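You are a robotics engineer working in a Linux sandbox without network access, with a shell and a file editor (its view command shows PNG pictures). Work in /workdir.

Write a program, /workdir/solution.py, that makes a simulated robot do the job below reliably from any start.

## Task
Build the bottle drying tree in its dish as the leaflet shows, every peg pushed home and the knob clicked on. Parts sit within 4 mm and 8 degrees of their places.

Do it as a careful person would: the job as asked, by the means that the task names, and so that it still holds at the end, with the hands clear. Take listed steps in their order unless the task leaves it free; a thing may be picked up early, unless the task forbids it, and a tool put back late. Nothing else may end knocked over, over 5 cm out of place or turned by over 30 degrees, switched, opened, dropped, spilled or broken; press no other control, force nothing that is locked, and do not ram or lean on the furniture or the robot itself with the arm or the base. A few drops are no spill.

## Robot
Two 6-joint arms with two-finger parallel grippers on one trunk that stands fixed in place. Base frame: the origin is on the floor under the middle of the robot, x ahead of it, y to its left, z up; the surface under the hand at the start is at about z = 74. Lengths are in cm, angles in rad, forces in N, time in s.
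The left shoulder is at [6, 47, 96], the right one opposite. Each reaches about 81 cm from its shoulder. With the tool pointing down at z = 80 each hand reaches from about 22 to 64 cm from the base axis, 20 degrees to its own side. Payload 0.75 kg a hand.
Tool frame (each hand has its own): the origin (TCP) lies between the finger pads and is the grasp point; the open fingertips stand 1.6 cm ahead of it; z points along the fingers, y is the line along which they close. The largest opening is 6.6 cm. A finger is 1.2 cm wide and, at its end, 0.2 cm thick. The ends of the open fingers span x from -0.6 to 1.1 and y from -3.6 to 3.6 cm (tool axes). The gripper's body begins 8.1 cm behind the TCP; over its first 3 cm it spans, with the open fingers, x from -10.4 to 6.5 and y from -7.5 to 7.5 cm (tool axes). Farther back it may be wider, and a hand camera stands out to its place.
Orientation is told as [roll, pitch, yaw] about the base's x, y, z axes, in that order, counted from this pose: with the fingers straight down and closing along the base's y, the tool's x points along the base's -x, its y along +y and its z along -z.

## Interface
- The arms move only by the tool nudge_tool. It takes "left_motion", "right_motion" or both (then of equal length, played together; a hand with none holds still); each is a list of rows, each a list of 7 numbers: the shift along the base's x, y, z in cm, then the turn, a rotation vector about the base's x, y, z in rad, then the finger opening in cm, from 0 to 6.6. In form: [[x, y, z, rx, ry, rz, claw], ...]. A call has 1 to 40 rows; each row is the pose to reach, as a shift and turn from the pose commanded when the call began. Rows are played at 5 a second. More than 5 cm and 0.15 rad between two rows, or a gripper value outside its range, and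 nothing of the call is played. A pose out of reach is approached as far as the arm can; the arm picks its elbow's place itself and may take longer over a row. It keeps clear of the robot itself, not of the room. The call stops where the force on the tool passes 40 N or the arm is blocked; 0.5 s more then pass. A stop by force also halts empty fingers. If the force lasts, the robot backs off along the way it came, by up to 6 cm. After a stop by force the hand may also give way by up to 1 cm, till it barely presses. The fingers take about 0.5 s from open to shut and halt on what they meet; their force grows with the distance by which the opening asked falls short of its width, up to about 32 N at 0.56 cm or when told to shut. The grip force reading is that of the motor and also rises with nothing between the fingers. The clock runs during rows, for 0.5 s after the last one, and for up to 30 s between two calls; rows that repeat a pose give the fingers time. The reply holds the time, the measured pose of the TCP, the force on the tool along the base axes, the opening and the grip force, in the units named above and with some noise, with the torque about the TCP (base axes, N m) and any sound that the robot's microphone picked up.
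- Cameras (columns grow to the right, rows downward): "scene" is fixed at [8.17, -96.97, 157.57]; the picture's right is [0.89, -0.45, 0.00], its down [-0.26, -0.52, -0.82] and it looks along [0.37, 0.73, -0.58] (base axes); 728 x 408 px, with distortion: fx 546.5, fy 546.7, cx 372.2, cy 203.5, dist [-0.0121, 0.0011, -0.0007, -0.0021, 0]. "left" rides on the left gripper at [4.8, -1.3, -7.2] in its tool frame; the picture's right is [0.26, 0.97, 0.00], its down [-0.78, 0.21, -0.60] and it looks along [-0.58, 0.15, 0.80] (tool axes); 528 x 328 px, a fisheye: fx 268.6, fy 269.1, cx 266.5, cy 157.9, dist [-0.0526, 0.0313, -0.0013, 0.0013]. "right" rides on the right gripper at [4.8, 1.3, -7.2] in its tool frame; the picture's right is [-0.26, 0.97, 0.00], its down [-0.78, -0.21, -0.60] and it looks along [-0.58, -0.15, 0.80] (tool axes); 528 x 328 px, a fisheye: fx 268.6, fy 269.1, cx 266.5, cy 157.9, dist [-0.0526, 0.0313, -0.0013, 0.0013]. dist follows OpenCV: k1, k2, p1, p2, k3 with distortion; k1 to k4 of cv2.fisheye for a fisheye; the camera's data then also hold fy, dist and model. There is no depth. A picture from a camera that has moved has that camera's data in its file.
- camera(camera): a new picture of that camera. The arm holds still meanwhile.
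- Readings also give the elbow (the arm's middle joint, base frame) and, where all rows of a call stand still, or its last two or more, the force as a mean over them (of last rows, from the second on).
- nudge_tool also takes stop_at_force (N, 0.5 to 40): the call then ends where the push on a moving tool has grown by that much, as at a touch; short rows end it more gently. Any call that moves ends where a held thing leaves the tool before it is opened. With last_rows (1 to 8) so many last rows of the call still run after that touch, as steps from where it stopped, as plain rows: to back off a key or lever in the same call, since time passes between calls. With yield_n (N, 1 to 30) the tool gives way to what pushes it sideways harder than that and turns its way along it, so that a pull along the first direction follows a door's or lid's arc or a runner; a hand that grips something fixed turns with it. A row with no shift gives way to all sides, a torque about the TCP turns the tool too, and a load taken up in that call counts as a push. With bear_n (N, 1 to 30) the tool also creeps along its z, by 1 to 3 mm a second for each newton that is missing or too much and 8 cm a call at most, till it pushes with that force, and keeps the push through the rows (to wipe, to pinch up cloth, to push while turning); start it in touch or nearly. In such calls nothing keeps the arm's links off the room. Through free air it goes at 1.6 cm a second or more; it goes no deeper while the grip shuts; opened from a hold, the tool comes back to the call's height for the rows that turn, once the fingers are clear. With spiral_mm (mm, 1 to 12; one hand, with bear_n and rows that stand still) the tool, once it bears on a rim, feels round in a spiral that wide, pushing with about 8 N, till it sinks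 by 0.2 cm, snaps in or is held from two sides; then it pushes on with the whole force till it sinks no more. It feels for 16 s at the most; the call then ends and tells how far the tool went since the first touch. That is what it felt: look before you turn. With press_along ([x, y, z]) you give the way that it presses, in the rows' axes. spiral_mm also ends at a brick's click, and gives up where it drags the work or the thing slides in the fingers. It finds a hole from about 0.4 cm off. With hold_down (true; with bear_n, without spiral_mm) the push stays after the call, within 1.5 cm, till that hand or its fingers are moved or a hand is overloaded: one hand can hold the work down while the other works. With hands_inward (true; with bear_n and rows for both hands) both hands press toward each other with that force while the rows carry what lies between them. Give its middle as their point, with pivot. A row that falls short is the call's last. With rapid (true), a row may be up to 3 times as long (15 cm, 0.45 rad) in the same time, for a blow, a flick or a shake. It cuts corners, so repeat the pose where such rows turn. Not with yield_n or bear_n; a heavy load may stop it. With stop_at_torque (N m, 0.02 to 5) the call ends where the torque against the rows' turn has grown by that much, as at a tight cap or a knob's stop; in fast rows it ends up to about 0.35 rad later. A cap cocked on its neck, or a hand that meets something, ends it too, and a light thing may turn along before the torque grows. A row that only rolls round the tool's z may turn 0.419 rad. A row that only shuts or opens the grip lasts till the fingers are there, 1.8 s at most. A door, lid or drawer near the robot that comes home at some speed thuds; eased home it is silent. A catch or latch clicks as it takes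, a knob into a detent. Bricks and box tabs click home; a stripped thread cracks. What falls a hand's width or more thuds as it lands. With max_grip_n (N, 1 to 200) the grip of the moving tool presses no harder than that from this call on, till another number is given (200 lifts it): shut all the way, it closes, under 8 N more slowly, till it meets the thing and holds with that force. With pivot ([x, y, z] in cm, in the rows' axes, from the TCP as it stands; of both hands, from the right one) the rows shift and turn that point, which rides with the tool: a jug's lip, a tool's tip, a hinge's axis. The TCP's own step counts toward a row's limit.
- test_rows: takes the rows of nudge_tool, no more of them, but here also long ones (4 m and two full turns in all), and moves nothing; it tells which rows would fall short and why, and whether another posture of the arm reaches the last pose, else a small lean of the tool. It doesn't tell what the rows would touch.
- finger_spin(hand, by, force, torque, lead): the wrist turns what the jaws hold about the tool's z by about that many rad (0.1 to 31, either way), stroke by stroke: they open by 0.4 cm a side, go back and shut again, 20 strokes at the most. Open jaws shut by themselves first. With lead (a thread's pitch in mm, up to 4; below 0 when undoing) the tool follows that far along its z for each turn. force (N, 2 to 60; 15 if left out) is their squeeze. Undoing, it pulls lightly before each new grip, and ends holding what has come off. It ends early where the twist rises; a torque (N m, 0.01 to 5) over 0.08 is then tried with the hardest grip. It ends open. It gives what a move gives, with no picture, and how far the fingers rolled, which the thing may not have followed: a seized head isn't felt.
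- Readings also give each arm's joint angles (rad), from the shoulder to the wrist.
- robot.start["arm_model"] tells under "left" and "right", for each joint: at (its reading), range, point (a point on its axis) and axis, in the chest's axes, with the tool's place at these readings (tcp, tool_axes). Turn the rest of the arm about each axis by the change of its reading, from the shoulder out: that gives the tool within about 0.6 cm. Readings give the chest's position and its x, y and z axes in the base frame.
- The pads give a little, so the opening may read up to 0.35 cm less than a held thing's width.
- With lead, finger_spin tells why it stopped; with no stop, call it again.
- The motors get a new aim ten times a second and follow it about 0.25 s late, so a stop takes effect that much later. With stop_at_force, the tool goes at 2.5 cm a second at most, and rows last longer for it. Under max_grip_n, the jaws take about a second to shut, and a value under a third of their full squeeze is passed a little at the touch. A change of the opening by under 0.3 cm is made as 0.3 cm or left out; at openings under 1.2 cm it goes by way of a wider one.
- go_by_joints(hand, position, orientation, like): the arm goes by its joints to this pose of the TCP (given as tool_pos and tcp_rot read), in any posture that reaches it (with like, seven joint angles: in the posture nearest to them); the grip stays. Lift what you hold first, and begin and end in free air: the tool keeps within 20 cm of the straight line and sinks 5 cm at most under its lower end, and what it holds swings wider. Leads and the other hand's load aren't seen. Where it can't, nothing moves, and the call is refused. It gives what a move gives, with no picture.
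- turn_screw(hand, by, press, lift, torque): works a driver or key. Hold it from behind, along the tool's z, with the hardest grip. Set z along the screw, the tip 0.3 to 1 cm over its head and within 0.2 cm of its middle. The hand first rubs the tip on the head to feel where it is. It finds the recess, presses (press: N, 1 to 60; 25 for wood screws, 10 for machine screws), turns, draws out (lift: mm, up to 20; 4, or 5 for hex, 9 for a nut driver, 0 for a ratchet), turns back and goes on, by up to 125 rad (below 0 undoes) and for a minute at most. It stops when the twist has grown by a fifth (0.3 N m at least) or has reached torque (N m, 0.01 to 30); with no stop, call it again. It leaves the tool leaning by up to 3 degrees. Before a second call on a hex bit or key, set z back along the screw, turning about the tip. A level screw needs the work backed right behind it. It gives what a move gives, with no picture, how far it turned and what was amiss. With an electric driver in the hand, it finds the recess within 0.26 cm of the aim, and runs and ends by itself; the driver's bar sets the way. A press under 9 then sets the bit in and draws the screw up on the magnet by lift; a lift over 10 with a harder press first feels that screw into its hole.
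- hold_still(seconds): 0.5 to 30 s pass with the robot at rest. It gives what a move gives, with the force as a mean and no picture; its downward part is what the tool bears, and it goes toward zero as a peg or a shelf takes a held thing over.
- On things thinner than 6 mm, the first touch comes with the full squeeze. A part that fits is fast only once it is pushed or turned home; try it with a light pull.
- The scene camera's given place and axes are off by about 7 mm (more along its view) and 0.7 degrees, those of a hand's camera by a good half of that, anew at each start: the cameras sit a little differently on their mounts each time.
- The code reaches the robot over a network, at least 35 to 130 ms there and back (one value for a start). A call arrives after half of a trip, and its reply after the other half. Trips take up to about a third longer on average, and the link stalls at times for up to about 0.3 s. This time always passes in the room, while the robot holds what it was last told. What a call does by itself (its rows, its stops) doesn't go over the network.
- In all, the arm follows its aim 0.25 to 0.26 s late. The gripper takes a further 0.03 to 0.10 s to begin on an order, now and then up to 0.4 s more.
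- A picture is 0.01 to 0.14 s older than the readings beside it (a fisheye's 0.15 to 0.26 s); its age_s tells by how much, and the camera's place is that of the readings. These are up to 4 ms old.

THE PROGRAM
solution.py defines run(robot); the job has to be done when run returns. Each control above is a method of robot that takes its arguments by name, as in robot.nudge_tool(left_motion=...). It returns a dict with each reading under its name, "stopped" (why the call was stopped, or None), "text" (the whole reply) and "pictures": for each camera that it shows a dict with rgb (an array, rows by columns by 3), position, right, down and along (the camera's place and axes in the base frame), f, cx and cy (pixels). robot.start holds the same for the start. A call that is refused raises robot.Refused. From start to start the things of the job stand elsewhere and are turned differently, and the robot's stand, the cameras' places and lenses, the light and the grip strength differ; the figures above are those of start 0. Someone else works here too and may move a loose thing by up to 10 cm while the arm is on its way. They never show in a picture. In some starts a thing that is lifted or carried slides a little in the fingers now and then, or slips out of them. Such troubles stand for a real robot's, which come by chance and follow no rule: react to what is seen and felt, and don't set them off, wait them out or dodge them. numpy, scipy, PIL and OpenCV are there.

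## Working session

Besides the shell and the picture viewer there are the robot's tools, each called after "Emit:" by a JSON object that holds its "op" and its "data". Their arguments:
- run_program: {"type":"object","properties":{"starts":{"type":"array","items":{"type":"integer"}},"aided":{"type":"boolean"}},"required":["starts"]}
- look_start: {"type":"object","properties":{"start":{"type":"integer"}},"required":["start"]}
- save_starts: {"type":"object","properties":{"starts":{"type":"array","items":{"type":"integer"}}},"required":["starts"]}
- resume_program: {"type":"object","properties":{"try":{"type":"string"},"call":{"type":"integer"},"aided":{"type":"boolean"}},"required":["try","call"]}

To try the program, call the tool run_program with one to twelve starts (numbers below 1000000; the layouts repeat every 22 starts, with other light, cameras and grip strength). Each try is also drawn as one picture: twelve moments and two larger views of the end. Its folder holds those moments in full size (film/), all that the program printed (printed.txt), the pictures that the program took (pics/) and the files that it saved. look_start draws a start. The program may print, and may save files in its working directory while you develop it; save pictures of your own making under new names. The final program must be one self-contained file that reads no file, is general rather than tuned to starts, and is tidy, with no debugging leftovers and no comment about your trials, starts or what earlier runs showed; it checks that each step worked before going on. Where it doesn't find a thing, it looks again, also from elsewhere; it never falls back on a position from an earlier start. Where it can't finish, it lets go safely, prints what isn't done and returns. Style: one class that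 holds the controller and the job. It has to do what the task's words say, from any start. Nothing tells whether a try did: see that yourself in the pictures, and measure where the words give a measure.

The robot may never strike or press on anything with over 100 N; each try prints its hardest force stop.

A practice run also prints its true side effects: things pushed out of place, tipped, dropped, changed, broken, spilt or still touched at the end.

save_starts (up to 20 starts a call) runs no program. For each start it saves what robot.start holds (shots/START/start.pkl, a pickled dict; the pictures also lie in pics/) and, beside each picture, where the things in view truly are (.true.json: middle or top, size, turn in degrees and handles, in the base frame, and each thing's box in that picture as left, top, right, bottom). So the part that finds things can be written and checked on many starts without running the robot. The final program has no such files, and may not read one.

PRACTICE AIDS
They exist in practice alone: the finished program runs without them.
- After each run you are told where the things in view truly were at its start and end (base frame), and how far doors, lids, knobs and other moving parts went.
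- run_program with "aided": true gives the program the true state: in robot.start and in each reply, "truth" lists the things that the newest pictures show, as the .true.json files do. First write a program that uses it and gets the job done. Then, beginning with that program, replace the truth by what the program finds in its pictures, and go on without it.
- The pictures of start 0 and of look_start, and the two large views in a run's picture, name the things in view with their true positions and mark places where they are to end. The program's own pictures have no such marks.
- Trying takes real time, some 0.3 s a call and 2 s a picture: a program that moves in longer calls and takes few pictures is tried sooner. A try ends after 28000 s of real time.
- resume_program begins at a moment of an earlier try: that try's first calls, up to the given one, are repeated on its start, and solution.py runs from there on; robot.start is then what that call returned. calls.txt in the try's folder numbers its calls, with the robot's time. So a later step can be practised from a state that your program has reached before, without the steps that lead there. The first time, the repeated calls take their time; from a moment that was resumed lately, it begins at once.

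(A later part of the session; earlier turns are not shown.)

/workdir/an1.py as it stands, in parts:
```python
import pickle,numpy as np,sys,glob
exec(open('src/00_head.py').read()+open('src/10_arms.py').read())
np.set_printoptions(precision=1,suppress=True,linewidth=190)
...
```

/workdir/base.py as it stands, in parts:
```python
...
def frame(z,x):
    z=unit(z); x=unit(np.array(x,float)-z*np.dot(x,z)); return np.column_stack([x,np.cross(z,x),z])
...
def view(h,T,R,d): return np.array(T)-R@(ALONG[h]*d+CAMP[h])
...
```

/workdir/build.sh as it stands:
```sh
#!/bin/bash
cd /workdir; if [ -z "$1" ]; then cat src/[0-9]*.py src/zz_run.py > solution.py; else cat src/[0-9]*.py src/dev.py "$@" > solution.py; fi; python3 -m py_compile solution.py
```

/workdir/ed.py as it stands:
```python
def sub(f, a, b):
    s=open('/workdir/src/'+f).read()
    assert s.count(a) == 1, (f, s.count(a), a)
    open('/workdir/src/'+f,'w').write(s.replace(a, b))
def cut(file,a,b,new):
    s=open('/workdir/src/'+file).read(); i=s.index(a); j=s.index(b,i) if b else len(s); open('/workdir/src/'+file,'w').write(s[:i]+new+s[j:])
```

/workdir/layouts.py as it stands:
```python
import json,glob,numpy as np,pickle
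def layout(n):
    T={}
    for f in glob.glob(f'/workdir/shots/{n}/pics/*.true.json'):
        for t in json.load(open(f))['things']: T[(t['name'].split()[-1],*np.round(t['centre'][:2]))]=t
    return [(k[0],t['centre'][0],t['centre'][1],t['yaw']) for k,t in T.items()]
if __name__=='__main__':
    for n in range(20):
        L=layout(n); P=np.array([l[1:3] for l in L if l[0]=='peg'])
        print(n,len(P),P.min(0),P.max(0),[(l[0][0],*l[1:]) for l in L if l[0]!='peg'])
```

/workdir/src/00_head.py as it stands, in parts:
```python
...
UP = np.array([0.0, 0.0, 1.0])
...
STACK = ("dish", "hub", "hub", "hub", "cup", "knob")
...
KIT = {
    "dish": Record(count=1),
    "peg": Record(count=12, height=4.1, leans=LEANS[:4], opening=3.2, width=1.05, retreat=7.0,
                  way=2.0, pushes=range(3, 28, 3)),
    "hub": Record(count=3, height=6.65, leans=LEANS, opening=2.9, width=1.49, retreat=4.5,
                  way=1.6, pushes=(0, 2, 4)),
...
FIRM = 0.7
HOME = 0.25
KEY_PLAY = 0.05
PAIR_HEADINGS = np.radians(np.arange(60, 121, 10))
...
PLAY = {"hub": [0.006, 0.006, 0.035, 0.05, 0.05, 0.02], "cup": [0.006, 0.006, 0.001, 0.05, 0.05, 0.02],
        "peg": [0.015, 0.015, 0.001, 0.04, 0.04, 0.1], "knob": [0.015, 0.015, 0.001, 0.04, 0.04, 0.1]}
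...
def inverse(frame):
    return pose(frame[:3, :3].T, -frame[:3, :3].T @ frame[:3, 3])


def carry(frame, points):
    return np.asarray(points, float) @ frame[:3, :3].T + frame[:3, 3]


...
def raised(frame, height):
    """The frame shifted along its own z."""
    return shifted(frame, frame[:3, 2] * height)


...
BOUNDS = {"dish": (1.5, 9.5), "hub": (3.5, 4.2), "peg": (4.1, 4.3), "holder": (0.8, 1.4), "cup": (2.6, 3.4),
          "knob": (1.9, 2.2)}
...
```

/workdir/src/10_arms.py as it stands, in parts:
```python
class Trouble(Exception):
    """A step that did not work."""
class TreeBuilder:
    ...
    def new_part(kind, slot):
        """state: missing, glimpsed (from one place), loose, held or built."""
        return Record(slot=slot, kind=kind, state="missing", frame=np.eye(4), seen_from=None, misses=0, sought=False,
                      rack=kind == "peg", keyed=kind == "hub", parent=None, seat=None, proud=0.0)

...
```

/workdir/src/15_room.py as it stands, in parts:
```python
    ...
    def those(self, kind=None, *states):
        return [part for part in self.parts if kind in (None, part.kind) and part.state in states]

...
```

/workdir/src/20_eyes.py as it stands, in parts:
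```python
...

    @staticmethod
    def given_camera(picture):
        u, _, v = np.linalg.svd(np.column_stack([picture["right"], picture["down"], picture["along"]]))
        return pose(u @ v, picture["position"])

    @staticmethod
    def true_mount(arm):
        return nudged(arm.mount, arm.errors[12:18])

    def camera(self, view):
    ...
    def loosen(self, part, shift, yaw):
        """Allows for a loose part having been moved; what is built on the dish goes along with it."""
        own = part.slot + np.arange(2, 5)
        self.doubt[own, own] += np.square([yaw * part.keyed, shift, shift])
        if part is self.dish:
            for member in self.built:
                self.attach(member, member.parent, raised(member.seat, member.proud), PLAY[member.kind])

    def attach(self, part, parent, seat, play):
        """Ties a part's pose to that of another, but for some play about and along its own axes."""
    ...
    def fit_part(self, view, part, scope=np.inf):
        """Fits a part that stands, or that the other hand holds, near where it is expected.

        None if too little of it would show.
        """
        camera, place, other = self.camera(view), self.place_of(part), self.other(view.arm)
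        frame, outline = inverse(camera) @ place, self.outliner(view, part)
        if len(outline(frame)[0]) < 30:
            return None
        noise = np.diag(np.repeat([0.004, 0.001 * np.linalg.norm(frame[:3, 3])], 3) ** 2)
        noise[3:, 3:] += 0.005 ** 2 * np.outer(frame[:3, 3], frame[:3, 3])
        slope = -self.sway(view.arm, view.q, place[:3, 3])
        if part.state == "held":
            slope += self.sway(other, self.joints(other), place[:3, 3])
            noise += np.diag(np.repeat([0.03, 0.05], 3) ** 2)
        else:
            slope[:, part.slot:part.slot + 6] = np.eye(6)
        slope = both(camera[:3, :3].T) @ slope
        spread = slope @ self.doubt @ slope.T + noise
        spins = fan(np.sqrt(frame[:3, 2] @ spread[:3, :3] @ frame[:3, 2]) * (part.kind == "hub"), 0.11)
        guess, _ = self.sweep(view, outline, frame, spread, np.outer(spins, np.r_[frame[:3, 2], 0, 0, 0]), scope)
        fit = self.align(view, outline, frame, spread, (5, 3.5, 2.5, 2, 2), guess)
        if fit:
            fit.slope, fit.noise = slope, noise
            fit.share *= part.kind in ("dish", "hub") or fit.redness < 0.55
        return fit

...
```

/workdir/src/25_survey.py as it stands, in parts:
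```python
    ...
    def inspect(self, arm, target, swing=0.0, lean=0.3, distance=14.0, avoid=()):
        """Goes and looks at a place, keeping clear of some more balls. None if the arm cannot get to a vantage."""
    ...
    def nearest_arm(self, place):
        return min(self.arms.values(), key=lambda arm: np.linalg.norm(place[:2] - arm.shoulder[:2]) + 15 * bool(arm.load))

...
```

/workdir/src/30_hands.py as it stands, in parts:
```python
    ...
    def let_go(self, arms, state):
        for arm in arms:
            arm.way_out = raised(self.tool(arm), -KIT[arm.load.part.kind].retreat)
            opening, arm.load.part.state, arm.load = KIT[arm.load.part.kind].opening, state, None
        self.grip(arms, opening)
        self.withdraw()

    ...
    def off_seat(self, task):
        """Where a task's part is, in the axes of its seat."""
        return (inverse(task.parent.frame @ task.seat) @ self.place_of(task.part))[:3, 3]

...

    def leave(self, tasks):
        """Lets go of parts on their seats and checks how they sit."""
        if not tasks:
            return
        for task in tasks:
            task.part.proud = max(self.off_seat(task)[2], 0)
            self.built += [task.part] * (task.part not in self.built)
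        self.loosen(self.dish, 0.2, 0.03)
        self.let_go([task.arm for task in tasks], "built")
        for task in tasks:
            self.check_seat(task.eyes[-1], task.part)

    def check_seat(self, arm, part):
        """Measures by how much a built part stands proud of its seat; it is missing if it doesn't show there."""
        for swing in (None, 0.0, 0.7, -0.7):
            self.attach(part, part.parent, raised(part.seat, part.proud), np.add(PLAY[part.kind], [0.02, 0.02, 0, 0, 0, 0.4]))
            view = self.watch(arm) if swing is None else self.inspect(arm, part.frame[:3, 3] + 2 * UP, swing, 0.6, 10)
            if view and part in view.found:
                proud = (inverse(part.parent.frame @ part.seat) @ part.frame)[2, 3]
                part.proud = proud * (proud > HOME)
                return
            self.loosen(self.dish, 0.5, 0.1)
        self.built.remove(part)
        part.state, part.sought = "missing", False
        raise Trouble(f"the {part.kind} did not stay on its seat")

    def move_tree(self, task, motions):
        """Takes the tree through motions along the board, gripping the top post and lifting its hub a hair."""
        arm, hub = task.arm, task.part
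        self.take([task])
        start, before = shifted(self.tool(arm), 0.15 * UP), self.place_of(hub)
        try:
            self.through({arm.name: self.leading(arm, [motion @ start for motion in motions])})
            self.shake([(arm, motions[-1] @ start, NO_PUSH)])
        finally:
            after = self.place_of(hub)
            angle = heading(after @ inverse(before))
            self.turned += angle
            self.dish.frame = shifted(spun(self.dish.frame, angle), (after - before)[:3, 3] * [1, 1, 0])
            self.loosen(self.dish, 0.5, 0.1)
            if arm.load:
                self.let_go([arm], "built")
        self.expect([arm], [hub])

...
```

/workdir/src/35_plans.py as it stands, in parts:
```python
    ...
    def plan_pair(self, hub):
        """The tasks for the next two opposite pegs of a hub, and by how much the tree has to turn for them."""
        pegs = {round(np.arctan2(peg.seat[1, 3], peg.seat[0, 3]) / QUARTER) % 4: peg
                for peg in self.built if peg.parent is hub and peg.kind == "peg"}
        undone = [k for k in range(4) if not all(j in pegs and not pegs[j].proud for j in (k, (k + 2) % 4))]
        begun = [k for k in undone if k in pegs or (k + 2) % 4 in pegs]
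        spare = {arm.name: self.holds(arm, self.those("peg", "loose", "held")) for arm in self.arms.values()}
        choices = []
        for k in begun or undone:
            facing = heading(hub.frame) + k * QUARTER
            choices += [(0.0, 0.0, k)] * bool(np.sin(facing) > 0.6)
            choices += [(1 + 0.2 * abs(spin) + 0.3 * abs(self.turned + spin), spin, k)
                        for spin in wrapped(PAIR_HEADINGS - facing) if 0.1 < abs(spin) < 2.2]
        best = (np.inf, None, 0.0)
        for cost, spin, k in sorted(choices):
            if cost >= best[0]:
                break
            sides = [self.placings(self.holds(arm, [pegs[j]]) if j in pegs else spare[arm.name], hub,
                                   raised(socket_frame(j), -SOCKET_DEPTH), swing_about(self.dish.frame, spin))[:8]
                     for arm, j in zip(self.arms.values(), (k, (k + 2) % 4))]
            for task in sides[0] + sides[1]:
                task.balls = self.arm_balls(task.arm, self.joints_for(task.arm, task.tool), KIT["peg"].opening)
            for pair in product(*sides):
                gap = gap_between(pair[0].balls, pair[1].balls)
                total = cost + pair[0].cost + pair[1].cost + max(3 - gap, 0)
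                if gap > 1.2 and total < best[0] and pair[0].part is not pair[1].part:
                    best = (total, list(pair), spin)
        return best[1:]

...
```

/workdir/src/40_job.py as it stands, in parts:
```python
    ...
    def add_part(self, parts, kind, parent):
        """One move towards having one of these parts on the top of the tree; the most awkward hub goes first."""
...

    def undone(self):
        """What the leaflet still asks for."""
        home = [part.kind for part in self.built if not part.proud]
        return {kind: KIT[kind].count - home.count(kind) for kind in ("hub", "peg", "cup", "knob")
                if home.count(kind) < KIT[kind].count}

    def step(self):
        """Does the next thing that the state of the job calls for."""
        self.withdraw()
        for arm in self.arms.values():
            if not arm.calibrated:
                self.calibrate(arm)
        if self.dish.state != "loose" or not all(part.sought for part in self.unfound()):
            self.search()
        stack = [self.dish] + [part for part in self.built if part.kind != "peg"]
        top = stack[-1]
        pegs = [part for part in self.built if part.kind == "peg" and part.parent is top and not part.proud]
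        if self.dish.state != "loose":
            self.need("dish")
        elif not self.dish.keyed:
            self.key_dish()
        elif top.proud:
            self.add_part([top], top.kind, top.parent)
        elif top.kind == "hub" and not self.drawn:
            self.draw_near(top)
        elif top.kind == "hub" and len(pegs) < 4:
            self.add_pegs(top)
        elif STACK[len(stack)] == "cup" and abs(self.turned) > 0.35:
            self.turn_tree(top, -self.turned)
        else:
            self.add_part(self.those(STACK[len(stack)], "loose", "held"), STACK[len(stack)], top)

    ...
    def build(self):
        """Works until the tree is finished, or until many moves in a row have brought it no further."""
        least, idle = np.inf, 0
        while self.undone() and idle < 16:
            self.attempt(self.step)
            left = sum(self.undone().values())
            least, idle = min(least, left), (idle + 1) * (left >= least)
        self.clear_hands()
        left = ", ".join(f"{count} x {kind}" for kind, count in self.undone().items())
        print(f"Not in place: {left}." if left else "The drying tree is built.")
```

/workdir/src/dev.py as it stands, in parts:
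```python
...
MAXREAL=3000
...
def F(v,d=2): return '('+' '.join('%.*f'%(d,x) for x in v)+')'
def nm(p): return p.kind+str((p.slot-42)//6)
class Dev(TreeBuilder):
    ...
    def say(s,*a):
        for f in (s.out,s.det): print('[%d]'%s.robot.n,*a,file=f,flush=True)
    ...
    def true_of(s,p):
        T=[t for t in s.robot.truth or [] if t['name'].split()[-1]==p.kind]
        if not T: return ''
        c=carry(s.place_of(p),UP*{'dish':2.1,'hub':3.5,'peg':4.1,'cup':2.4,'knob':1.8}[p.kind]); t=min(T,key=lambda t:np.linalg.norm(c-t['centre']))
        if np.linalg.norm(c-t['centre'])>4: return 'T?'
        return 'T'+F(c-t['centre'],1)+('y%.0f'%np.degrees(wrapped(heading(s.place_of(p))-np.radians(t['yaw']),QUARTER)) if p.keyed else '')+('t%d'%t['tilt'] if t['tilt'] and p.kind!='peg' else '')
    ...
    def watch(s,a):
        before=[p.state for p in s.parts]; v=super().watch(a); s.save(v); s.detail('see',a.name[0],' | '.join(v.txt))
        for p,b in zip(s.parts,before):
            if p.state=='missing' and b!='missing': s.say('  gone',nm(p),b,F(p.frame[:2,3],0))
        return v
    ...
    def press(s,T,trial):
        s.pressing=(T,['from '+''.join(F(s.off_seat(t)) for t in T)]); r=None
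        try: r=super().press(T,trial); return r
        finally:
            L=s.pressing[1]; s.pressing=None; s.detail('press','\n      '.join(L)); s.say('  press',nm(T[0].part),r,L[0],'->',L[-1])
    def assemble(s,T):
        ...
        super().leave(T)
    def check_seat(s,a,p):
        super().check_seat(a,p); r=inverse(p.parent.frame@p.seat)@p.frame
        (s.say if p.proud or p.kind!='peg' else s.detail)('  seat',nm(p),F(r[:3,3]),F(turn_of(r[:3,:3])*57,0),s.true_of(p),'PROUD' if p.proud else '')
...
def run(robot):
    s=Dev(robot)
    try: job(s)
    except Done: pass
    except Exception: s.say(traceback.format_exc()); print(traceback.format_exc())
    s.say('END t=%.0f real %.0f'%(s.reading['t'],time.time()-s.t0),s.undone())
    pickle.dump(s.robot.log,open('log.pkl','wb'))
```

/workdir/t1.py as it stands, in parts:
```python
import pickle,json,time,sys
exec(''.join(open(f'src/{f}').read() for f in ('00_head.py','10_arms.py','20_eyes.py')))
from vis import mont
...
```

```bash
cd /workdir; python3 - <<'E'
from ed import sub,cut
sub('00_head.py','HOME = 0.25\n','HOME = 0.3\n')
sub('00_head.py','pushes=range(3, 28, 3)','pushes=range(3, 25, 3)')
sub('20_eyes.py','''        noise[3:, 3:] += 0.005 ** 2 * np.outer''','''        noise[3:, 3:] += (0.02 / BOUNDS[part.kind][1] + 0.015 * (part.kind == "peg")) ** 2 * np.outer''')
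sub('10_arms.py',"parent=None, seat=None, proud=0.0)","parent=None, seat=None, proud=0.0, pressings=0)")
cut('30_hands.py','    def leave(','    def move_tree(','''    def leave(self, tasks):
        """Lets go of parts on their seats and checks how they sit."""
        if not tasks:
            return
        for task in tasks:
            task.part.proud = max(self.off_seat(task)[2], 0)
            task.part.pressings += 1
            self.built += [task.part] * (task.part not in self.built)
        self.loosen(self.dish, 0.2, 0.03)
        self.let_go([task.arm for task in tasks], "built")
        self.check_seats([arm for task in tasks for arm in task.eyes], [task.part for task in tasks])

    def check_seats(self, arms, parts):
        """Measures by how much built parts stand proud of their seats; one that doesn't show there is missing."""
        for swing in (None, 0.0, 0.7, -0.7):
            for part in parts:
                self.attach(part, part.parent, raised(part.seat, part.proud),
                            np.add(PLAY[part.kind], [0.02, 0.02, 0, 0, 0, 0.4]))
            target = carry(parts[0].frame, 3 * UP)
            views = ([self.watch(arm) for arm in arms] if swing is None
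                     else [self.inspect(self.nearest_arm(target), target, swing, 0.6, 10)])
            for part in [part for part in parts if any(view and part in view.found for view in views)]:
                proud = (inverse(part.parent.frame @ part.seat) @ part.frame)[2, 3]
                part.proud = proud * (proud > HOME)
                parts.remove(part)
            if not parts:
                return
            self.loosen(self.dish, 0.5, 0.1)
        for part in parts:
            self.built.remove(part)
            part.state, part.sought = "missing", False
        raise Trouble(f"a {parts[0].kind} did not stay on its seat")

''')
sub('40_job.py','''    def undone(self):
        """What the leaflet still asks for."""
        home = [part.kind for part in self.built if not part.proud]
''','''    @staticmethod
    def finished(part):
        """Whether a built part is home, or more pressing would not help."""
        return not part.proud or part.pressings >= 3

    def undone(self, done):
        """What the leaflet still asks for."""
        home = [part.kind for part in self.built if done(part)]
''')
sub('40_job.py',"part.parent is top and not part.proud]","part.parent is top and self.finished(part)]")
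sub('40_job.py',"elif top.proud:","elif not self.finished(top):")
sub('40_job.py',"while self.undone() and","while self.undone(self.finished) and")
sub('40_job.py',"sum(self.undone().values())","sum(self.undone(self.finished).values())")
sub('40_job.py',"in self.undone().items())","in self.undone(lambda part: not part.proud).items())")
sub('35_plans.py',"j in pegs and not pegs[j].proud","j in pegs and self.finished(pegs[j])")
sub('dev.py',"s.undone())","s.undone(lambda p:not p.proud))")
cut('dev.py','    def check_seat(','    def move_tree(','''    def check_seats(s,A,P):
        P0=list(P); super().check_seats(A,P)
        s.say('  seat',*[nm(p)+F((inverse(p.parent.frame@p.seat)@p.frame)[:3,3])+(' PROUD' if p.proud else '') for p in P0],s.true_of(P0[0]) if len(P0)==1 else '')
''')
sub('dev.py',"""s.say('  press',nm(T[0].part),r,L[0],'->',L[-1])""","""s.say('  press',r,L[0][5:],'->',L[-1])""")
E
grep -n "check_seat\|expect\|undone" dry.py; sed -i 's/def check_seat(s,a,p)/def check_seats(s,a,p)/' dry.py; cat dry.py | head -60
```

```text
import pickle,sys,time,glob,traceback
exec(''.join(open(f).read() for f in sorted(glob.glob('/workdir/src/[0-9]*.py'))))
from layouts import layout
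np.set_printoptions(precision=1,suppress=True,linewidth=170)
class Ref(Exception): pass
class Dry(TreeBuilder):
    def __init__(s,n,seed,verbose):
        super().__init__(Record(start=pickle.load(open(f'/workdir/shots/{n}/start.pkl','rb')),Refused=Ref))
        s.q={h:s.solve(a,s.read_pose(h)) for h,a in s.arms.items()}; s.log=[]; s.v=verbose; s.rows=0; s.pics=0; s.mingap=9
        rng=np.random.default_rng(seed); L=layout(n); P=np.array([l[1:3] for l in L if l[0]=='peg']); c=(P.min(0)+P.max(0))/2+[2.5,0]
        L=[l for l in L if l[0] in('dish','hub')]+[('peg',c[0]+dx,c[1]+dy,0) for dx in(-11,-2.5,6) for dy in(-34.5,-28.5,28.5,34.5)]
        def put(k,x,y,yaw):
            p=s.those(k,'missing')[0]; p.frame=pose(about_z(np.radians(yaw)),[x,y,75]); p.keyed=k in('hub','dish'); s.confirm(p)
        for l in L: put(*l)
        for k in('cup','knob'):
            while 1:
                x,y=max(c[0]+rng.uniform(-17,-10),20.4),c[1]+rng.uniform(-23,23)
                if s.vacant(k,np.array([x,y]),2.5): put(k,x,y,0); break
        if seed>=100:
            for _ in range(2):
                p=rng.choice([p for p in s.parts if p.kind in('hub','cup','knob')])
                for _ in range(50):
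                    a=rng.uniform(0,6.3); t=p.frame[:3,3]+rng.uniform(5,10)*np.array([np.cos(a),np.sin(a),0])
                    if s.vacant(p.kind,t,1.5,p) and max(20.4,c[0]-19)<t[0]<c[0]+10: p.frame=pose(about_z(rng.uniform(0,6)),t); break
        for a in s.arms.values(): a.calibrated=True
    def aim_for(s,arm,q,push=None): return q
    def joints(s,a): return s.q[a.name]
    def width(s,a): return a.opening if a.opening else KIT[s.kind].width if not a.load else KIT[a.load.part.kind].width
    def play(s,paths):
        s.rows+=max(map(len,paths.values()))+3
        for h,p in paths.items(): s.q[h]=p[-1]; s.arms[h].aim=s.chain(s.arms[h],p[-1])[0]
        return True
    def watch(s,a): s.pics+=1; return Record(found=s.those(None,'loose','held','built'))
    def say(s,x): s.log.append(x); s.v and print(x)
    def d(s,t): return '%s%s/%.1f c%.1f'%(t.arm.name[0].upper(),t.part.kind[0],np.arccos(min(1,-t.hold[2,2])),getattr(t,'cost',0))
    def take(s,T):
        s.kind=T[0].part.kind
        if T[0].part.state=='loose' and s.kind!='peg' and not any('!!' in l for l in s.log[-1:]): s.say('take '+s.d(T[0]))
        super().take(T)
    def assemble(s,T):
        if T[0].part.kind=='peg': s.say('[%.1f]'%sum(t.cost for t in T))
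        super().assemble(T)
    def turn_tree(s,h,a): t=s.turned; super().turn_tree(h,a); s.say('T%.0f/%.0f'%(np.degrees(s.turned-t),np.degrees(a)))
    def draw_near(s,h): p=s.dish.frame[:2,3]; super().draw_near(h); s.say('D%s'%(s.dish.frame[:2,3]-p))
    def put_down(s,a,f): s.say('PUTDOWN %s'%f[:2,3]); super().put_down(a,f)
    def key_cup(s,a):
        S=s.showings(a); o=s.other(a); o.opening=OPEN
        for t,e in S[:2]: s.travel(a,t); s.travel(o,e)
        s.say('key %d'%len(S)); sp=np.random.uniform(0,1.6); a.load.frame=spun(a.load.frame,sp); a.load.part.keyed=True; s.travel(o,s.parking(o))
    def attempt(s,f,*a):
        try: f(*a)
        except Trouble as e:
            m='!!'+str(e)+'@'+'/'.join(x.name for x in traceback.extract_tb(e.__traceback__)[1:-1])
            if m not in s.log[-2:]: s.say(m)
if __name__=='__main__':
    seed=int(sys.argv[1])
    for n in map(int,sys.argv[2:]):
        t=time.time(); b=Dry(n,seed+n,0); print(n,[(p.kind[0],*np.round(p.frame[:2,3]).astype(int).tolist()) for p in b.parts if p.kind in('dish','hub','cup','knob')],end=' ')
        b.build(); print('  ',' '.join(b.log),'| rows',b.rows,'pics',b.pics,'%.0fs'%(time.time()-t),flush=True)
```

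```bash
cd /workdir; sed -i 's/for t,e in S\[:2\]: s.travel(a,t); s.travel(o,e)/for t,e in S[:2]: s.travel(a,t); a.way_out=t; s.travel(o,e)/; s/    def turn_tree(s,h,a)/    def post_lookout(s,t): super().post_lookout(t); len(t.eyes)<2 and s.say("NOLOOK")\n    def turn_tree(s,h,a)/' dry.py; timeout 550 python3 dry.py 0 0 2 3 6 11 17 | cut -c1-330
cat > x.py <<'E'
MAXTROUBLE=3; MAXREAL=2400
def job(s):
    d=[t for t in s.robot.truth if t['name'].endswith('dish')][0]['centre']
    if d[0]>55 or d[1]<-8:
        def add_pegs(hub):
            n=len(s.those('hub','built'))
            s.add_part(s.those(STACK[n+1],'loose','held'),STACK[n+1],hub)
        s.add_pegs=add_pegs; old=s.checkpoint
        def cp(name): del s.add_pegs,s.checkpoint; old(name); s.add_pegs=add_pegs; s.checkpoint=cp
        s.checkpoint=cp; KIT['peg'].count=0
    s.build()
E
./build.sh x.py
```

```text
0 [('d', 50, -4), ('h', 56, 17), ('h', 56, -22), ('h', 44, 14), ('c', 40, -15), ('k', 35, -27)] The drying tree is built.
   take Lh/0.6 c1.3 D[-2.4  0.6] [0.3] T77/78 [0.3] take Lh/0.8 c0.6 T-43/-44 [0.2] T-63/-81 [1.0] take Rh/0.5 c0.4 [0.4] T-63/-63 [0.3] T52/92 T40/40 take Rc/0.6 c0.4 key 223 take Rk/0.5 c0.5 | rows 4724 pics 153 8s
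2 [('d', 57, 5), ('h', 60, 24), ('h', 40, -14), ('h', 41, 22), ('c', 42, -5), ('k', 44, 15)] The drying tree is built.
   take Lh/0.6 c1.7 D[-4.3  0.2] [1.0] T57/81 [1.7] take Lh/0.5 c0.3 [0.8] T-60/-111 T-52/-51 [0.5] take Lh/0.6 c0.4 T46/45 [0.4] T60/90 T29/29 [0.5] T-32/-80 T-49/-49 take Lc/0.8 c0.8 key 223 take Lk/0.6 c0.6 | rows 4967 pics 159 8s
3 [('d', 51, 2), ('h', 54, 18), ('h', 56, -15), ('h', 34, 6), ('c', 35, -10), ('k', 35, -1)] The drying tree is built.
   take Rh/0.5 c1.2 D[-2.8  2.1] [0.4] T63/80 [1.3] take Lh/0.4 c0.2 [0.7] T-80/-108 [1.1] take Lh/0.5 c0.3 [0.2] T-43/-73 [0.8] T60/60 take Lc/0.6 c0.9 key 223 take Lk/0.5 c0.6 | rows 4431 pics 147 8s
6 [('d', 43, -12), ('h', 42, 9), ('h', 39, -33), ('h', 26, -4), ('c', 29, -20), ('k', 30, -30)] The drying tree is built.
   take Rh/0.8 c0.9 D[-0.8  2.4] [0.3] T-80/-80 [0.3] take Rh/0.0 c0.0 T46/45 [0.2] T80/79 [0.2] take Rh/0.0 c0.1 [0.6] T34/34 [0.3] T-80/-80 take Rc/0.2 c0.1 key 210 take Rk/0.2 c0.2 | rows 4668 pics 150 10s
11 [('d', 57, -1), ('h', 61, 18), ('h', 62, -18), ('h', 50, 20), ('c', 41, -1), ('k', 44, -23)] The drying tree is built.
   take Lh/0.6 c1.6 D[-2.5  0.1] [1.2] T32/80 T6/48 T43/43 [1.1] take Rh/0.8 c1.7 T-34/-35 [0.8] T-32/-81 T-6/-49 T-6/-44 T-37/-38 [0.7] take Lh/1.0 c0.7 T34/34 [0.5] T-26/-90 T-6/-64 T-6/-58 T-6/-53 T-6/-47 T-40/-41 [0.5] T20/89 T6/69 T9/63 T6/54 T49/49 take Rc/1.0 c1.9 key 223 take Rk/0.8 c0.8 | rows 6214 pics 195 14s
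17 [('d', 47, -11), ('h', 44, 10), ('h', 52, -28), ('h', 31, 3), ('c', 36, -27), ('k', 34, -17)] The drying tree is built.
   take Lh/0.8 c1.2 D[-1.1  3.3] [0.4] T-80/-80 [0.3] take Rh/0.2 c0.2 T46/45 [0.2] T80/79 [0.3] take Rh/0.4 c0.2 [0.7] T43/44 [0.3] T-72/-89 take Rc/0.5 c0.3 key 223 take Rk/0.4 c0.4 | rows 4615 pics 150 9s
```

Emit:
{"op": "run_program", "data": {"starts": [13,2,5,17], "aided": true}}

```text
start 13: the program ran to its end; ended at 1182 s after 640 calls; force stops 1, the hardest at 40 N; side effects: none; picture: runs/023_start13/film.png
truly, at the start (base frame, cm): bottle tree dish middle [37.0, -1.0, 77.1], turned -90.0 degrees; bottle tree hub middle [39.6, 15.2, 78.5], turned -114.0 degrees; bottle peg middle [26.0, 27.5, 79.1], turned -90.0 degrees; bottle peg middle [34.5, 27.5, 79.1], turned -90.0 degrees; bottle peg middle [43.0, 27.5, 79.1], turned -90.0 degrees; bottle peg middle [26.0, 33.5, 79.1], turned -90.0 degrees; bottle tree hub middle [41.5, -18.5, 78.5], turned -90.0 degrees; bottle peg middle [34.5, 33.5, 79.1], turned -90.0 degrees; bottle peg middle [43.0, 33.5, 79.1], turned -90.0 degrees; bottle peg middle [26.0, -29.5, 79.1], turned -90.0 degrees; bottle peg middle [34.5, -29.5, 79.1], turned -90.0 degrees; bottle tree hub middle [23.4, 18.9, 78.5], turned 15.0 degrees; bottle peg middle [43.0, -29.5, 79.1], turned -90.0 degrees; bottle peg middle [26.0, -35.5, 79.1], turned -90.0 degrees; bottle peg middle [34.5, -35.5, 79.1], turned -90.0 degrees; bottle peg middle [43.0, -35.5, 79.1], turned -90.0 degrees
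truly, at the end (base frame, cm): bottle tree dish middle [37.0, -1.3, 77.1], turned -94.0 degrees; bottle tree hub middle [37.0, -1.3, 81.1], turned 177.0 degrees; bottle peg middle [32.3, -1.5, 93.4], turned -158.0 degrees; bottle peg middle [33.7, 2.0, 88.0], turned -137.0 degrees; bottle peg middle [37.2, 3.3, 82.6], turned 110.0 degrees; bottle peg middle [36.7, 3.3, 93.4], turned -177.0 degrees; bottle tree hub middle [36.9, -1.3, 91.9], turned -88.0 degrees; bottle peg middle [33.6, -4.6, 88.0], turned 99.0 degrees; bottle peg middle [32.3, -1.1, 82.6], turned -95.0 degrees; bottle peg middle [41.6, -1.2, 93.4], turned 54.0 degrees; bottle peg middle [41.6, -1.6, 82.6], turned 50.0 degrees; bottle tree hub middle [37.0, -1.3, 86.5], turned 135.0 degrees; bottle peg middle [37.1, -6.0, 93.4], turned -10.0 degrees; bottle peg middle [40.3, 1.9, 88.0], turned -26.0 degrees; teal stopper cup middle [36.9, -1.3, 96.2], turned -132.0 degrees; carrying knob middle [36.9, -1.3, 99.0], turned 123.0 degrees
Not in place: 1 x knob.

start 2: the program ran to its end; ended at 531 s after 307 calls; force stops 0; side effects: none; picture: runs/023_start2/film.png
truly, at the start (base frame, cm): bottle tree dish middle [57.1, 4.7, 77.1], turned -91.0 degrees; bottle tree hub middle [59.9, 24.5, 78.5], turned 95.0 degrees; bottle peg middle [46.4, 33.3, 79.1], turned -91.0 degrees; bottle peg middle [54.9, 33.2, 79.1], turned -91.0 degrees; bottle peg middle [63.4, 33.2, 79.1], turned -91.0 degrees; bottle peg middle [46.5, 39.3, 79.1], turned -91.0 degrees; bottle tree hub middle [40.1, -14.1, 78.5], turned -17.0 degrees; bottle peg middle [55.0, 39.2, 79.1], turned -91.0 degrees; bottle peg middle [63.5, 39.2, 79.1], turned -91.0 degrees; bottle peg middle [45.8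, -23.7, 79.1], turned -91.0 degrees; bottle peg middle [54.3, -23.8, 79.1], turned -91.0 degrees; bottle tree hub middle [41.4, 22.5, 78.5], turned 115.0 degrees; bottle peg middle [62.8, -23.8, 79.1], turned -91.0 degrees; bottle peg middle [45.8, -29.7, 79.1], turned -91.0 degrees; bottle peg middle [54.3, -29.8, 79.1], turned -91.0 degrees; bottle peg middle [62.8, -29.8, 79.1], turned -91.0 degrees
truly, at the end (base frame, cm): bottle tree dish middle [54.1, 5.7, 77.1], turned -89.0 degrees; bottle tree hub middle [54.2, 5.7, 86.5], turned 136.0 degrees; bottle peg middle [46.4, 33.3, 79.1], turned -91.0 degrees; bottle peg middle [54.9, 33.2, 79.1], turned -91.0 degrees; bottle peg middle [63.4, 33.2, 79.1], turned -91.0 degrees; bottle peg middle [46.5, 39.3, 79.1], turned -91.0 degrees; bottle tree hub middle [54.2, 5.7, 81.1], turned -89.0 degrees; bottle peg middle [55.0, 39.2, 79.1], turned -91.0 degrees; bottle peg middle [63.5, 39.2, 79.1], turned -91.0 degrees; bottle peg middle [45.8, -23.7, 79.1], turned -91.0 degrees; bottle peg middle [54.3, -23.8, 79.1], turned -91.0 degrees; bottle tree hub middle [54.2, 5.7, 91.9], turned 1.0 degrees; bottle peg middle [62.8, -23.8, 79.1], turned -91.0 degrees; bottle peg middle [45.8, -29.7, 79.1], turned -91.0 degrees; bottle peg middle [54.3, -29.8, 79.1], turned -91.0 degrees; bottle peg middle [62.8, -29.8, 79.1], turned -91.0 degrees
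Not in place: 1 x knob.

start 5: the program ran to its end; ended at 1332 s after 729 calls; force stops 0; side effects: none; picture: runs/023_start5/film.png
truly, at the start (base frame, cm): bottle tree dish middle [47.3, 0.3, 77.1], turned -90.0 degrees; bottle tree hub middle [51.2, 22.4, 78.5], turned -1.0 degrees; bottle peg middle [36.2, 28.8, 79.1], turned -90.0 degrees; bottle peg middle [44.7, 28.8, 79.1], turned -90.0 degrees; bottle peg middle [53.2, 28.9, 79.1], turned -90.0 degrees; bottle peg middle [36.2, 34.8, 79.1], turned -90.0 degrees; bottle tree hub middle [51.8, -17.1, 78.5], turned -90.0 degrees; bottle peg middle [44.7, 34.8, 79.1], turned -90.0 degrees; bottle peg middle [53.2, 34.9, 79.1], turned -90.0 degrees; bottle peg middle [36.3, -28.2, 79.1], turned -90.0 degrees; bottle peg middle [44.8, -28.2, 79.1], turned -90.0 degrees; bottle tree hub middle [31.5, 17.1, 78.5], turned -41.0 degrees; bottle peg middle [53.3, -28.1, 79.1], turned -90.0 degrees; bottle peg middle [36.3, -34.2, 79.1], turned -90.0 degrees; bottle peg middle [44.8, -34.2, 79.1], turned -90.0 degrees; bottle peg middle [53.3, -34.1, 79.1], turned -90.0 degrees
truly, at the end (base frame, cm): bottle tree dish middle [43.8, 1.6, 77.1], turned -95.0 degrees; bottle tree hub middle [43.8, 1.6, 86.5], turned -143.0 degrees; bottle peg middle [44.6, 6.2, 93.4], turned 152.0 degrees; bottle peg middle [44.3, 6.2, 82.6], turned 109.0 degrees; bottle peg middle [41.0, 5.3, 88.0], turned 127.0 degrees; bottle peg middle [47.5, 4.4, 88.0], turned 89.0 degrees; bottle tree hub middle [43.8, 1.6, 81.1], turned -96.0 degrees; bottle peg middle [48.4, 1.1, 82.6], turned 85.0 degrees; bottle peg middle [48.4, 0.9, 93.4], turned 81.0 degrees; bottle peg middle [39.2, 2.1, 82.6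], turned -132.0 degrees; bottle peg middle [43.3, -3.0, 82.6], turned -42.0 degrees; bottle tree hub middle [43.8, 1.6, 91.9], turned -100.0 degrees; bottle peg middle [39.2, 2.4, 93.4], turned 95.0 degrees; bottle peg middle [46.6, -2.1, 88.0], turned 37.0 degrees; bottle peg middle [40.1, -1.2, 88.0], turned -53.0 degrees; bottle peg middle [43.0, -2.9, 93.4], turned 102.0 degrees
Not in place: 1 x knob.

start 17: the program ran to its end; ended at 517 s after 308 calls; force stops 0; side effects: none; picture: runs/023_start17/film.png
truly, at the start (base frame, cm): bottle tree dish middle [47.0, -11.0, 77.1], turned -90.0 degrees; bottle tree hub middle [44.5, 9.8, 78.5], turned 36.0 degrees; bottle peg middle [36.0, 17.5, 79.1], turned -90.0 degrees; bottle peg middle [44.5, 17.5, 79.1], turned -90.0 degrees; bottle peg middle [53.0, 17.5, 79.1], turned -90.0 degrees; bottle peg middle [36.0, 23.5, 79.1], turned -90.0 degrees; bottle tree hub middle [51.5, -28.5, 78.5], turned -90.0 degrees; bottle peg middle [44.5, 23.5, 79.1], turned -90.0 degrees; bottle peg middle [53.0, 23.5, 79.1], turned -90.0 degrees; bottle peg middle [36.0, -39.5, 79.1], turned -90.0 degrees; bottle peg middle [44.5, -39.5, 79.1], turned -90.0 degrees; bottle tree hub middle [30.6, 3.3, 78.5], turned 48.0 degrees; bottle peg middle [53.0, -39.5, 79.1], turned -90.0 degrees; bottle peg middle [36.0, -45.5, 79.1], turned -90.0 degrees; bottle peg middle [44.5, -45.5, 79.1], turned -90.0 degrees; bottle peg middle [53.0, -45.5, 79.1], turned -90.0 degrees
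truly, at the end (base frame, cm): bottle tree dish middle [47.0, -9.8, 77.1], turned -91.0 degrees; bottle tree hub middle [47.0, -9.7, 81.1], turned -1.0 degrees; bottle peg middle [36.0, 17.5, 79.1], turned -90.0 degrees; bottle peg middle [44.5, 17.5, 79.1], turned -90.0 degrees; bottle peg middle [53.0, 17.5, 79.1], turned -90.0 degrees; bottle peg middle [36.0, 23.5, 79.1], turned -90.0 degrees; bottle tree hub middle [46.9, -9.7, 91.9], turned 177.0 degrees; bottle peg middle [44.5, 23.5, 79.1], turned -90.0 degrees; bottle peg middle [53.0, 23.5, 79.1], turned -90.0 degrees; bottle peg middle [36.0, -39.5, 79.1], turned -90.0 degrees; bottle peg middle [44.5, -39.5, 79.1], turned -90.0 degrees; bottle tree hub middle [47.0, -9.7, 86.5], turned -47.0 degrees; bottle peg middle [53.0, -39.5, 79.1], turned -90.0 degrees; bottle peg middle [36.0, -45.5, 79.1], turned -90.0 degrees; bottle peg middle [44.5, -45.5, 79.1], turned -90.0 degrees; bottle peg middle [53.0, -45.5, 79.1], turned -90.0 degrees
Not in place: 1 x knob.
```

```bash
cd /workdir; for k in 13 2 5 17; do echo "=== $k"; grep -v "glimpsed" runs/023_start$k/dev.txt | cut -c1-170 | head -70; done
```

```text
=== 13
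[70] search: unfound [] dish0(37 -1) hub13(42 -19) hub14(40 15) hub15(24 19) cup16(28 -18) knob17(21 5)
[72]   key right -0
[74]   key right -2
[85] assemble@84 l hub14 c0.1 t=143
[105]   press True (-0.16 0.03 1.71) -> 4N (-0.06 -0.01 0.16)
[108]   leave 0.16
[112]   seat hub14(0.00 0.02 0.03) T(0.3 -0.3 -0.0)y-1
[125] assemble@124 l peg7 c0.0 r peg1 c0.1 t=212
[146]   press True (-0.09 -0.08 1.93)(-0.01 -0.00 1.86) -> 9N (-0.16 0.14 -0.21)(0.14 -0.06 -0.12)
[149]   leave 0.03 0.05
[153]   seat peg7(-0.02 0.02 0.09) peg1(0.03 0.00 0.15) 
[163]   got r hub14 off (-0.08 -0.10 -0.33) (0 -0 -0) w 1.49
[168] move@153 r lean 0.0 by -89 turned -88 (37.3 -1.2) T(0.3 -0.4 -0.0)y-1 true yaws -172 96
[181] assemble@180 l peg8 c0.1 r peg2 c0.1 t=319
[206]   press True (0.03 0.05 1.78)(0.03 -0.00 1.89) -> 21N (0.06 0.10 -0.60)(0.14 -0.07 -0.41)
[209]   leave -0.40 -0.20
[213]   seat peg8(0.01 0.01 0.02) peg2(0.02 -0.00 0.09) 
[223] assemble@222 l hub15 c0.0 t=395
[243]   press True (-0.02 -0.01 1.49) -> 4N (-0.10 -0.07 0.23)
[246]   leave 0.22
[250]   seat hub15(-0.03 -0.01 0.06) T(0.3 -0.4 -0.0)y-0
[263] assemble@262 l peg9 c0.3 r peg3 c0.6 t=463
[289]   !! stopped in row 3 (left hand): the force on the tool passed its limit at 40 N (the readings are from after the stop); the commanded pose is now the measured one
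[291]   press None (-0.16 0.09 1.95)(0.06 -0.05 1.77) -> 21N (-0.20 0.03 -0.28)(0.10 -0.05 -0.22)
[294]   leave -0.08 -0.05
[298]   seat peg9(0.01 -0.02 0.11) peg3(0.00 0.00 0.07) 
[298] TROUBLE an arm was stopped on its way step/add_pegs/assemble/press/shake/perform
[313] move@298 r lean 0.2 by 37 turned -51 (37.7 -1.6) T(0.3 -0.3 -0.1)y-1 true yaws -140 131 88
[326] assemble@325 l peg10 c0.1 r peg6 c0.1 t=585
[350]   press True (-0.08 0.18 1.97)(-0.01 0.05 1.75) -> 18N (0.06 0.14 -0.40)(0.08 -0.05 -0.58)
[353]   leave -0.41 -0.35
[357]   seat peg10(0.04 0.00 0.04) peg6(0.04 -0.02 0.16) 
[367] assemble@366 r hub13 c0.0 t=661
[388]   press True (0.07 -0.01 1.20) -> 4N (0.03 0.00 0.09)
[391]   leave 0.18
[395]   seat hub13(0.01 0.03 0.07) T(0.2 -0.3 -0.0)y-0
[408] assemble@407 l peg12 c0.4 r peg5 c0.3 t=730
[432]   press True (0.16 0.00 1.83)(0.16 0.09 2.13) -> 15N (0.19 0.06 -0.52)(0.00 -0.04 -0.06)
[435]   leave -0.31 -0.04
[439]   seat peg12(-0.01 0.05 0.06) peg5(0.04 0.00 0.05) 
[452] assemble@451 l peg11 c0.5 r peg4 c0.5 t=814
[474]   press True (-0.02 -0.05 1.94)(0.22 0.04 1.73) -> 15N (-0.06 0.09 0.07)(0.13 0.03 -0.59)
[477]   leave -0.03 -0.36
[481]   seat peg11(0.01 0.01 0.05) peg4(0.03 0.01 0.15) 
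[496] move@481 l lean 0.4 by 52 turned 0 (37.2 -1.6) T(0.1 -0.3 -0.1)y-0 true yaws -94 177 135 -89
[511]   key left -26
[516]   key left -28
[518] assemble@517 r cup16 c0.0 t=956
[539]   press True (0.01 -0.11 1.53) -> 4N (-0.03 -0.01 0.09)
[542]   leave 0.07
[546]   seat cup16(-0.03 -0.02 0.07) 
[557] assemble@556 r knob17 c1.7 t=1029
[577]   !! None snap
[582]   press True (-0.07 -0.04 2.23) -> 30N (0.35 -0.04 1.64)
[585]   leave 1.54
[589]   seat knob17(0.00 -0.02 1.32) PROUD 
[589] assemble@589 r knob17 c0.2 t=1087
[609]   press True (-0.08 -0.06 1.38) -> 30N (-0.34 0.05 1.23)
[611]   leave 1.58
[614]   seat knob17(-0.05 0.01 1.37) PROUD 
[614] assemble@614 r knob17 c0.2 t=1134
[633]   press True (-0.09 0.09 1.39) -> 30N (-0.17 0.07 1.08)
[635]   load right knob17 ['LOAD n102 sh0.89 su14 (0 -0 -1)(-0.13 -0.04 -0.35)']
[635]   leave 1.56
[638]   seat knob17(-0.05 0.01 1.38) PROUD 
[640] END t=1182 real 2043 {'knob': 1}
=== 2
[36] search: unfound [] dish0(57 5) hub13(60 25) hub14(40 -14) hub15(42 23) cup16(62 -15) knob17(40 -27)
[38]   key left -0
[40]   key left -0
[50] assemble@49 r hub14 c1.5 t=80
[69]   press True (0.03 -0.08 0.96) -> 4N (-0.11 0.04 0.12)
[72]   leave 0.19
[76]   seat hub14(-0.02 -0.03 0.04) T(0.2 -0.0 0.0)y-0
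[91] move@76 l lean 0.6 by 0 turned 1 (54.4 5.6) T(0.2 -0.1 -0.0)y-0 true yaws -89 -90
[101] assemble@100 l hub13 c0.1 t=166
[120]   press True (-0.06 0.05 1.64) -> 4N (-0.08 -0.12 0.15)
[123]   leave 0.19
[127]   seat hub13(-0.01 -0.02 0.14) T(0.2 -0.1 0.1)y-0
[138] assemble@137 l hub15 c0.0 t=225
[158]   press True (-0.05 -0.14 1.26) -> 4N (0.02 -0.04 0.13)
[161]   leave 0.15
[165]   seat hub15(0.02 -0.02 0.08) T(0.2 -0.1 0.0)y-0
[179]   key left -17
[183]   key left -19
[185] assemble@184 r cup16 c0.2 t=310
[204]   press True (-0.17 0.12 1.53) -> 4N (0.03 -0.04 0.00)
[207]   leave 0.20
[211]   seat cup16(-0.02 -0.02 0.11) 
[221] assemble@220 r knob17 c0.6 t=368
[243]   !! None snap
[247]   press True (-0.06 -0.08 2.27) -> 30N (-0.36 0.29 1.08)
[250]   leave 1.26
[254]   seat knob17(-0.02 0.03 1.18) PROUD 
[254] assemble@254 l knob17 c0.5 t=425
[275]   press True (-0.06 0.11 1.22) -> 30N (-0.43 -0.02 -0.98)
[276]   !! None pop
[277]   load left knob17 ['LOADX n72 sh0.39 su7 (0 0 0)(0.00 0.00 0.00)']
[277]   leave -0.97
[280]   seat knob17(-0.02 -0.02 1.33) PROUD 
[280] assemble@280 l knob17 c0.5 t=480
[295]   !! None snap
[300]   press True (-0.04 -0.03 1.35) -> 30N (-0.48 0.12 0.90)
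[302]   load left knob17 ['LOAD n94 sh0.83 su4 (1 0 -3)(-0.37 -0.07 -0.07)']
[302]   leave 1.27
[305]   seat knob17(-0.03 -0.01 1.22) PROUD 
[307] END t=531 real 788 {'knob': 1}
=== 5
[72] search: unfound [] dish0(48 1) hub13(53 -17) hub14(51 23) hub15(32 18) cup16(32 -22) knob17(34 -3)
[74]   key left 1
[76]   key left 1
[86] assemble@85 r hub13 c0.1 t=137
[106]   press True (0.01 0.06 1.56) -> 4N (-0.00 0.01 0.18)
[109]   leave 0.14
[113]   seat hub13(-0.01 0.01 0.05) T(0.4 0.6 0.0)y0
[128] move@113 l lean 0.4 by 0 turned -1 (46.7 2.5) T(0.4 0.7 -0.0)y1 true yaws -91 -91
[141] assemble@140 l peg6 c0.1 r peg1 c0.2 t=231
[164]   press True (-0.15 0.03 1.82)(0.02 -0.02 1.85) -> 18N (-0.23 -0.02 -0.20)(0.02 -0.09 -0.22)
[167]   leave 0.06 -0.12
[171]   seat peg6(-0.02 0.03 0.06) peg1(0.05 0.01 0.19) 
[186] move@171 l lean 0.5 by 60 turned 59 (46.5 2.2) T(0.5 0.7 -0.0)y1 true yaws -35 -33
[200] move@186 l lean 0.4 by 23 turned 82 (46.3 2.0) T(0.5 0.7 -0.0)y0 true yaws -13 -11
[213] assemble@212 l peg7 c0.1 r peg2 c0.2 t=364
[235]   press True (-0.01 0.07 1.90)(0.05 -0.12 1.89) -> 12N (-0.02 0.13 0.06)(0.09 -0.05 -0.07)
[238]   leave 0.07 0.11
[242]   seat peg7(0.02 0.01 0.07) peg2(0.04 -0.00 0.26) 
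[252] assemble@251 l hub14 c0.0 t=436
[272]   press True (0.03 -0.05 1.41) -> 4N (0.09 -0.06 0.16)
[275]   leave 0.20
[279]   seat hub14(-0.01 -0.01 0.09) T(0.4 0.8 0.1)y1
[294] move@279 l lean 0.4 by -43 turned 39 (46.0 2.1) T(0.4 0.7 -0.0)y1 true yaws -52 -53 -98
[307] assemble@306 l peg8 c0.1 r peg3 c0.1 t=528
[329]   press True (-0.08 0.05 1.82)(-0.06 0.04 1.80) -> 15N (-0.16 0.06 -0.02)(0.08 -0.33 -0.05)
[332]   leave -0.05 0.07
[336]   seat peg8(-0.00 0.02 0.08) peg3(0.05 -0.01 0.15) 
[351] move@336 l lean 0.5 by -60 turned -20 (46.2 2.3) T(0.4 0.8 -0.0)y1 true yaws -102 -103 -150
[360]   got l hub14 off (0.24 0.02 0.60) (-0 0 0) w 1.48
[365] move@351 l lean 0.4 by -20 turned -40 (46.2 2.4) T(0.5 0.6 -0.0)y0 true yaws -118 -121 -167
[378] assemble@377 l peg9 c0.1 r peg4 c0.2 t=662
[400]   press True (-0.06 -0.10 1.82)(0.04 0.18 1.77) -> 15N (0.01 0.06 -0.17)(-0.08 -0.12 0.02)
[403]   leave -0.02 0.02
[407]   seat peg9(-0.02 0.03 0.12) peg4(0.02 -0.02 0.19) 
[410] TROUBLE the hub is not where it was step/add_part/take/expect
[415] search: unfound [] dish0(46 2) hub15(38 16) cup16(31 -22) knob17(34 -2)
[425] assemble@424 l hub15 c0.0 t=751
[445]   press True (-0.04 -0.14 1.43) -> 4N (-0.04 -0.02 0.13)
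[448]   leave 0.14
[452]   seat hub15(-0.00 0.02 0.07) T(0.3 0.8 0.0)y1
[465] assemble@464 l peg10 c0.4 r peg12 c0.1 t=821
[490]   press True (0.08 -0.04 1.85)(-0.10 0.08 1.84) -> 21N (-0.12 -0.13 0.00)(-0.16 -0.25 -0.35)
[493]   leave -0.13 -0.19
[497]   seat peg10(0.01 0.01 0.07) peg12(-0.01 -0.03 0.30) 
[512] move@497 l lean 0.6 by 86 turned 45 (45.5 2.0) T(0.3 0.7 -0.1)y1 true yaws -48 -49 -96 -54
[521]   got l hub15 off (0.21 0.06 0.24) (-0 0 -0) w 1.48
[526] move@512 l lean 0.5 by 32 turned 77 (44.9 1.8) T(0.3 0.8 -0.1)y1 true yaws -30 -28 -70 -24
[539] assemble@538 l peg11 c0.1 r peg5 c0.1 t=971
[564]   press True (0.01 -0.10 1.82)(0.14 0.02 1.85) -> 18N (-0.10 0.07 -0.04)(-0.15 0.20 -0.35)
[567]   leave 0.00 -0.33
[571]   seat peg11(0.03 -0.00 0.05) peg5(-0.04 0.05 0.18) 
[587] move@571 r lean 0.8 by -77 turned -1 (44.3 2.2) T(0.3 0.6 -0.1)y0 true yaws -95 -96 -144 -100
[601]   key left 25
[606]   key left 25
[608] assemble@607 r cup16 c0.1 t=1123
[627]   press True (-0.14 -0.11 1.49) -> 4N (0.04 -0.05 0.14)
[630]   leave 0.13
[634]   seat cup16(0.04 -0.02 0.10) 
[644] assemble@643 r knob17 c0.0 t=1180
[668]   !! None snap
[671]   press True (0.14 -0.04 2.71) -> 30N (-0.22 -0.05 1.20)
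[674]   leave 1.29
[678]   seat knob17(-0.03 0.00 1.23) PROUD 
[678] assemble@678 l knob17 c0.3 t=1239
[688]   got l knob17 off (-0.04 0.11 0.31) (-0 -0 -0) w 2.84
[698]   press True (-0.07 -0.12 1.29) -> 30N (-0.21 0.02 1.16)
[700]   leave 1.46
[703]   seat knob17(-0.04 -0.00 1.29) PROUD 
[703] assemble@703 l knob17 c0.3 t=1285
[722]   press True (-0.07 0.08 1.30) -> 30N (-0.27 0.15 1.20)
=== 17
[36] search: unfound [] dish0(48 -11) hub13(52 -29) hub14(45 10) hub15(31 3) cup16(41 -27) knob17(35 -11)
[38]   key right 1
[40]   key right -0
[50] assemble@49 l hub14 c0.9 t=81
[70]   press True (0.08 0.12 1.63) -> 4N (0.14 -0.00 0.22)
[73]   leave 0.12
[77]   seat hub14(-0.04 -0.00 0.04) T(0.9 0.0 -0.0)y0
[92] move@77 r lean 0.2 by 0 turned -2 (47.9 -9.8) T(0.9 -0.0 -0.0)y0 true yaws -91 -1
[102] assemble@101 r hub15 c0.0 t=168
[122]   press True (-0.12 -0.03 1.76) -> 4N (-0.09 -0.11 0.21)
[125]   leave 0.25
[129]   seat hub15(0.03 -0.00 0.12) T(0.7 -0.1 0.1)y0
[139] assemble@138 r hub13 c0.0 t=229
[158]   press True (0.05 -0.02 1.40) -> 4N (-0.04 -0.02 0.12)
[161]   leave 0.23
[165]   seat hub13(-0.04 -0.01 0.13) T(0.8 -0.1 0.0)y-0
[179]   key left -38
[183]   key left -38
[185] assemble@184 r cup16 c0.0 t=304
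[206]   press True (-0.05 -0.06 1.71) -> 4N (0.01 -0.05 0.12)
[209]   leave 0.07
[213]   seat cup16(-0.02 0.05 0.09) T(0.8 -0.1 -0.0)y0
[224] assemble@223 r knob17 c0.0 t=369
[246]   !! None snap
[250]   press True (-0.12 0.03 2.75) -> 30N (-0.23 0.14 1.38)
[253]   leave 1.44
[257]   seat knob17(-0.01 0.02 1.27) PROUD 
[257] assemble@257 r knob17 c0.2 t=424
[277]   press True (-0.08 -0.01 1.35) -> 30N (-0.11 -0.02 1.34)
[279]   leave 1.56
[282]   seat knob17(-0.06 0.01 1.37) PROUD 
[282] assemble@282 r knob17 c0.2 t=470
[301]   press True (-0.09 -0.06 1.38) -> 30N (-0.16 -0.10 1.33)
[303]   leave 1.35
[306]   seat knob17(-0.06 0.01 1.37) PROUD 
[308] END t=517 real 774 {'knob': 1}
```

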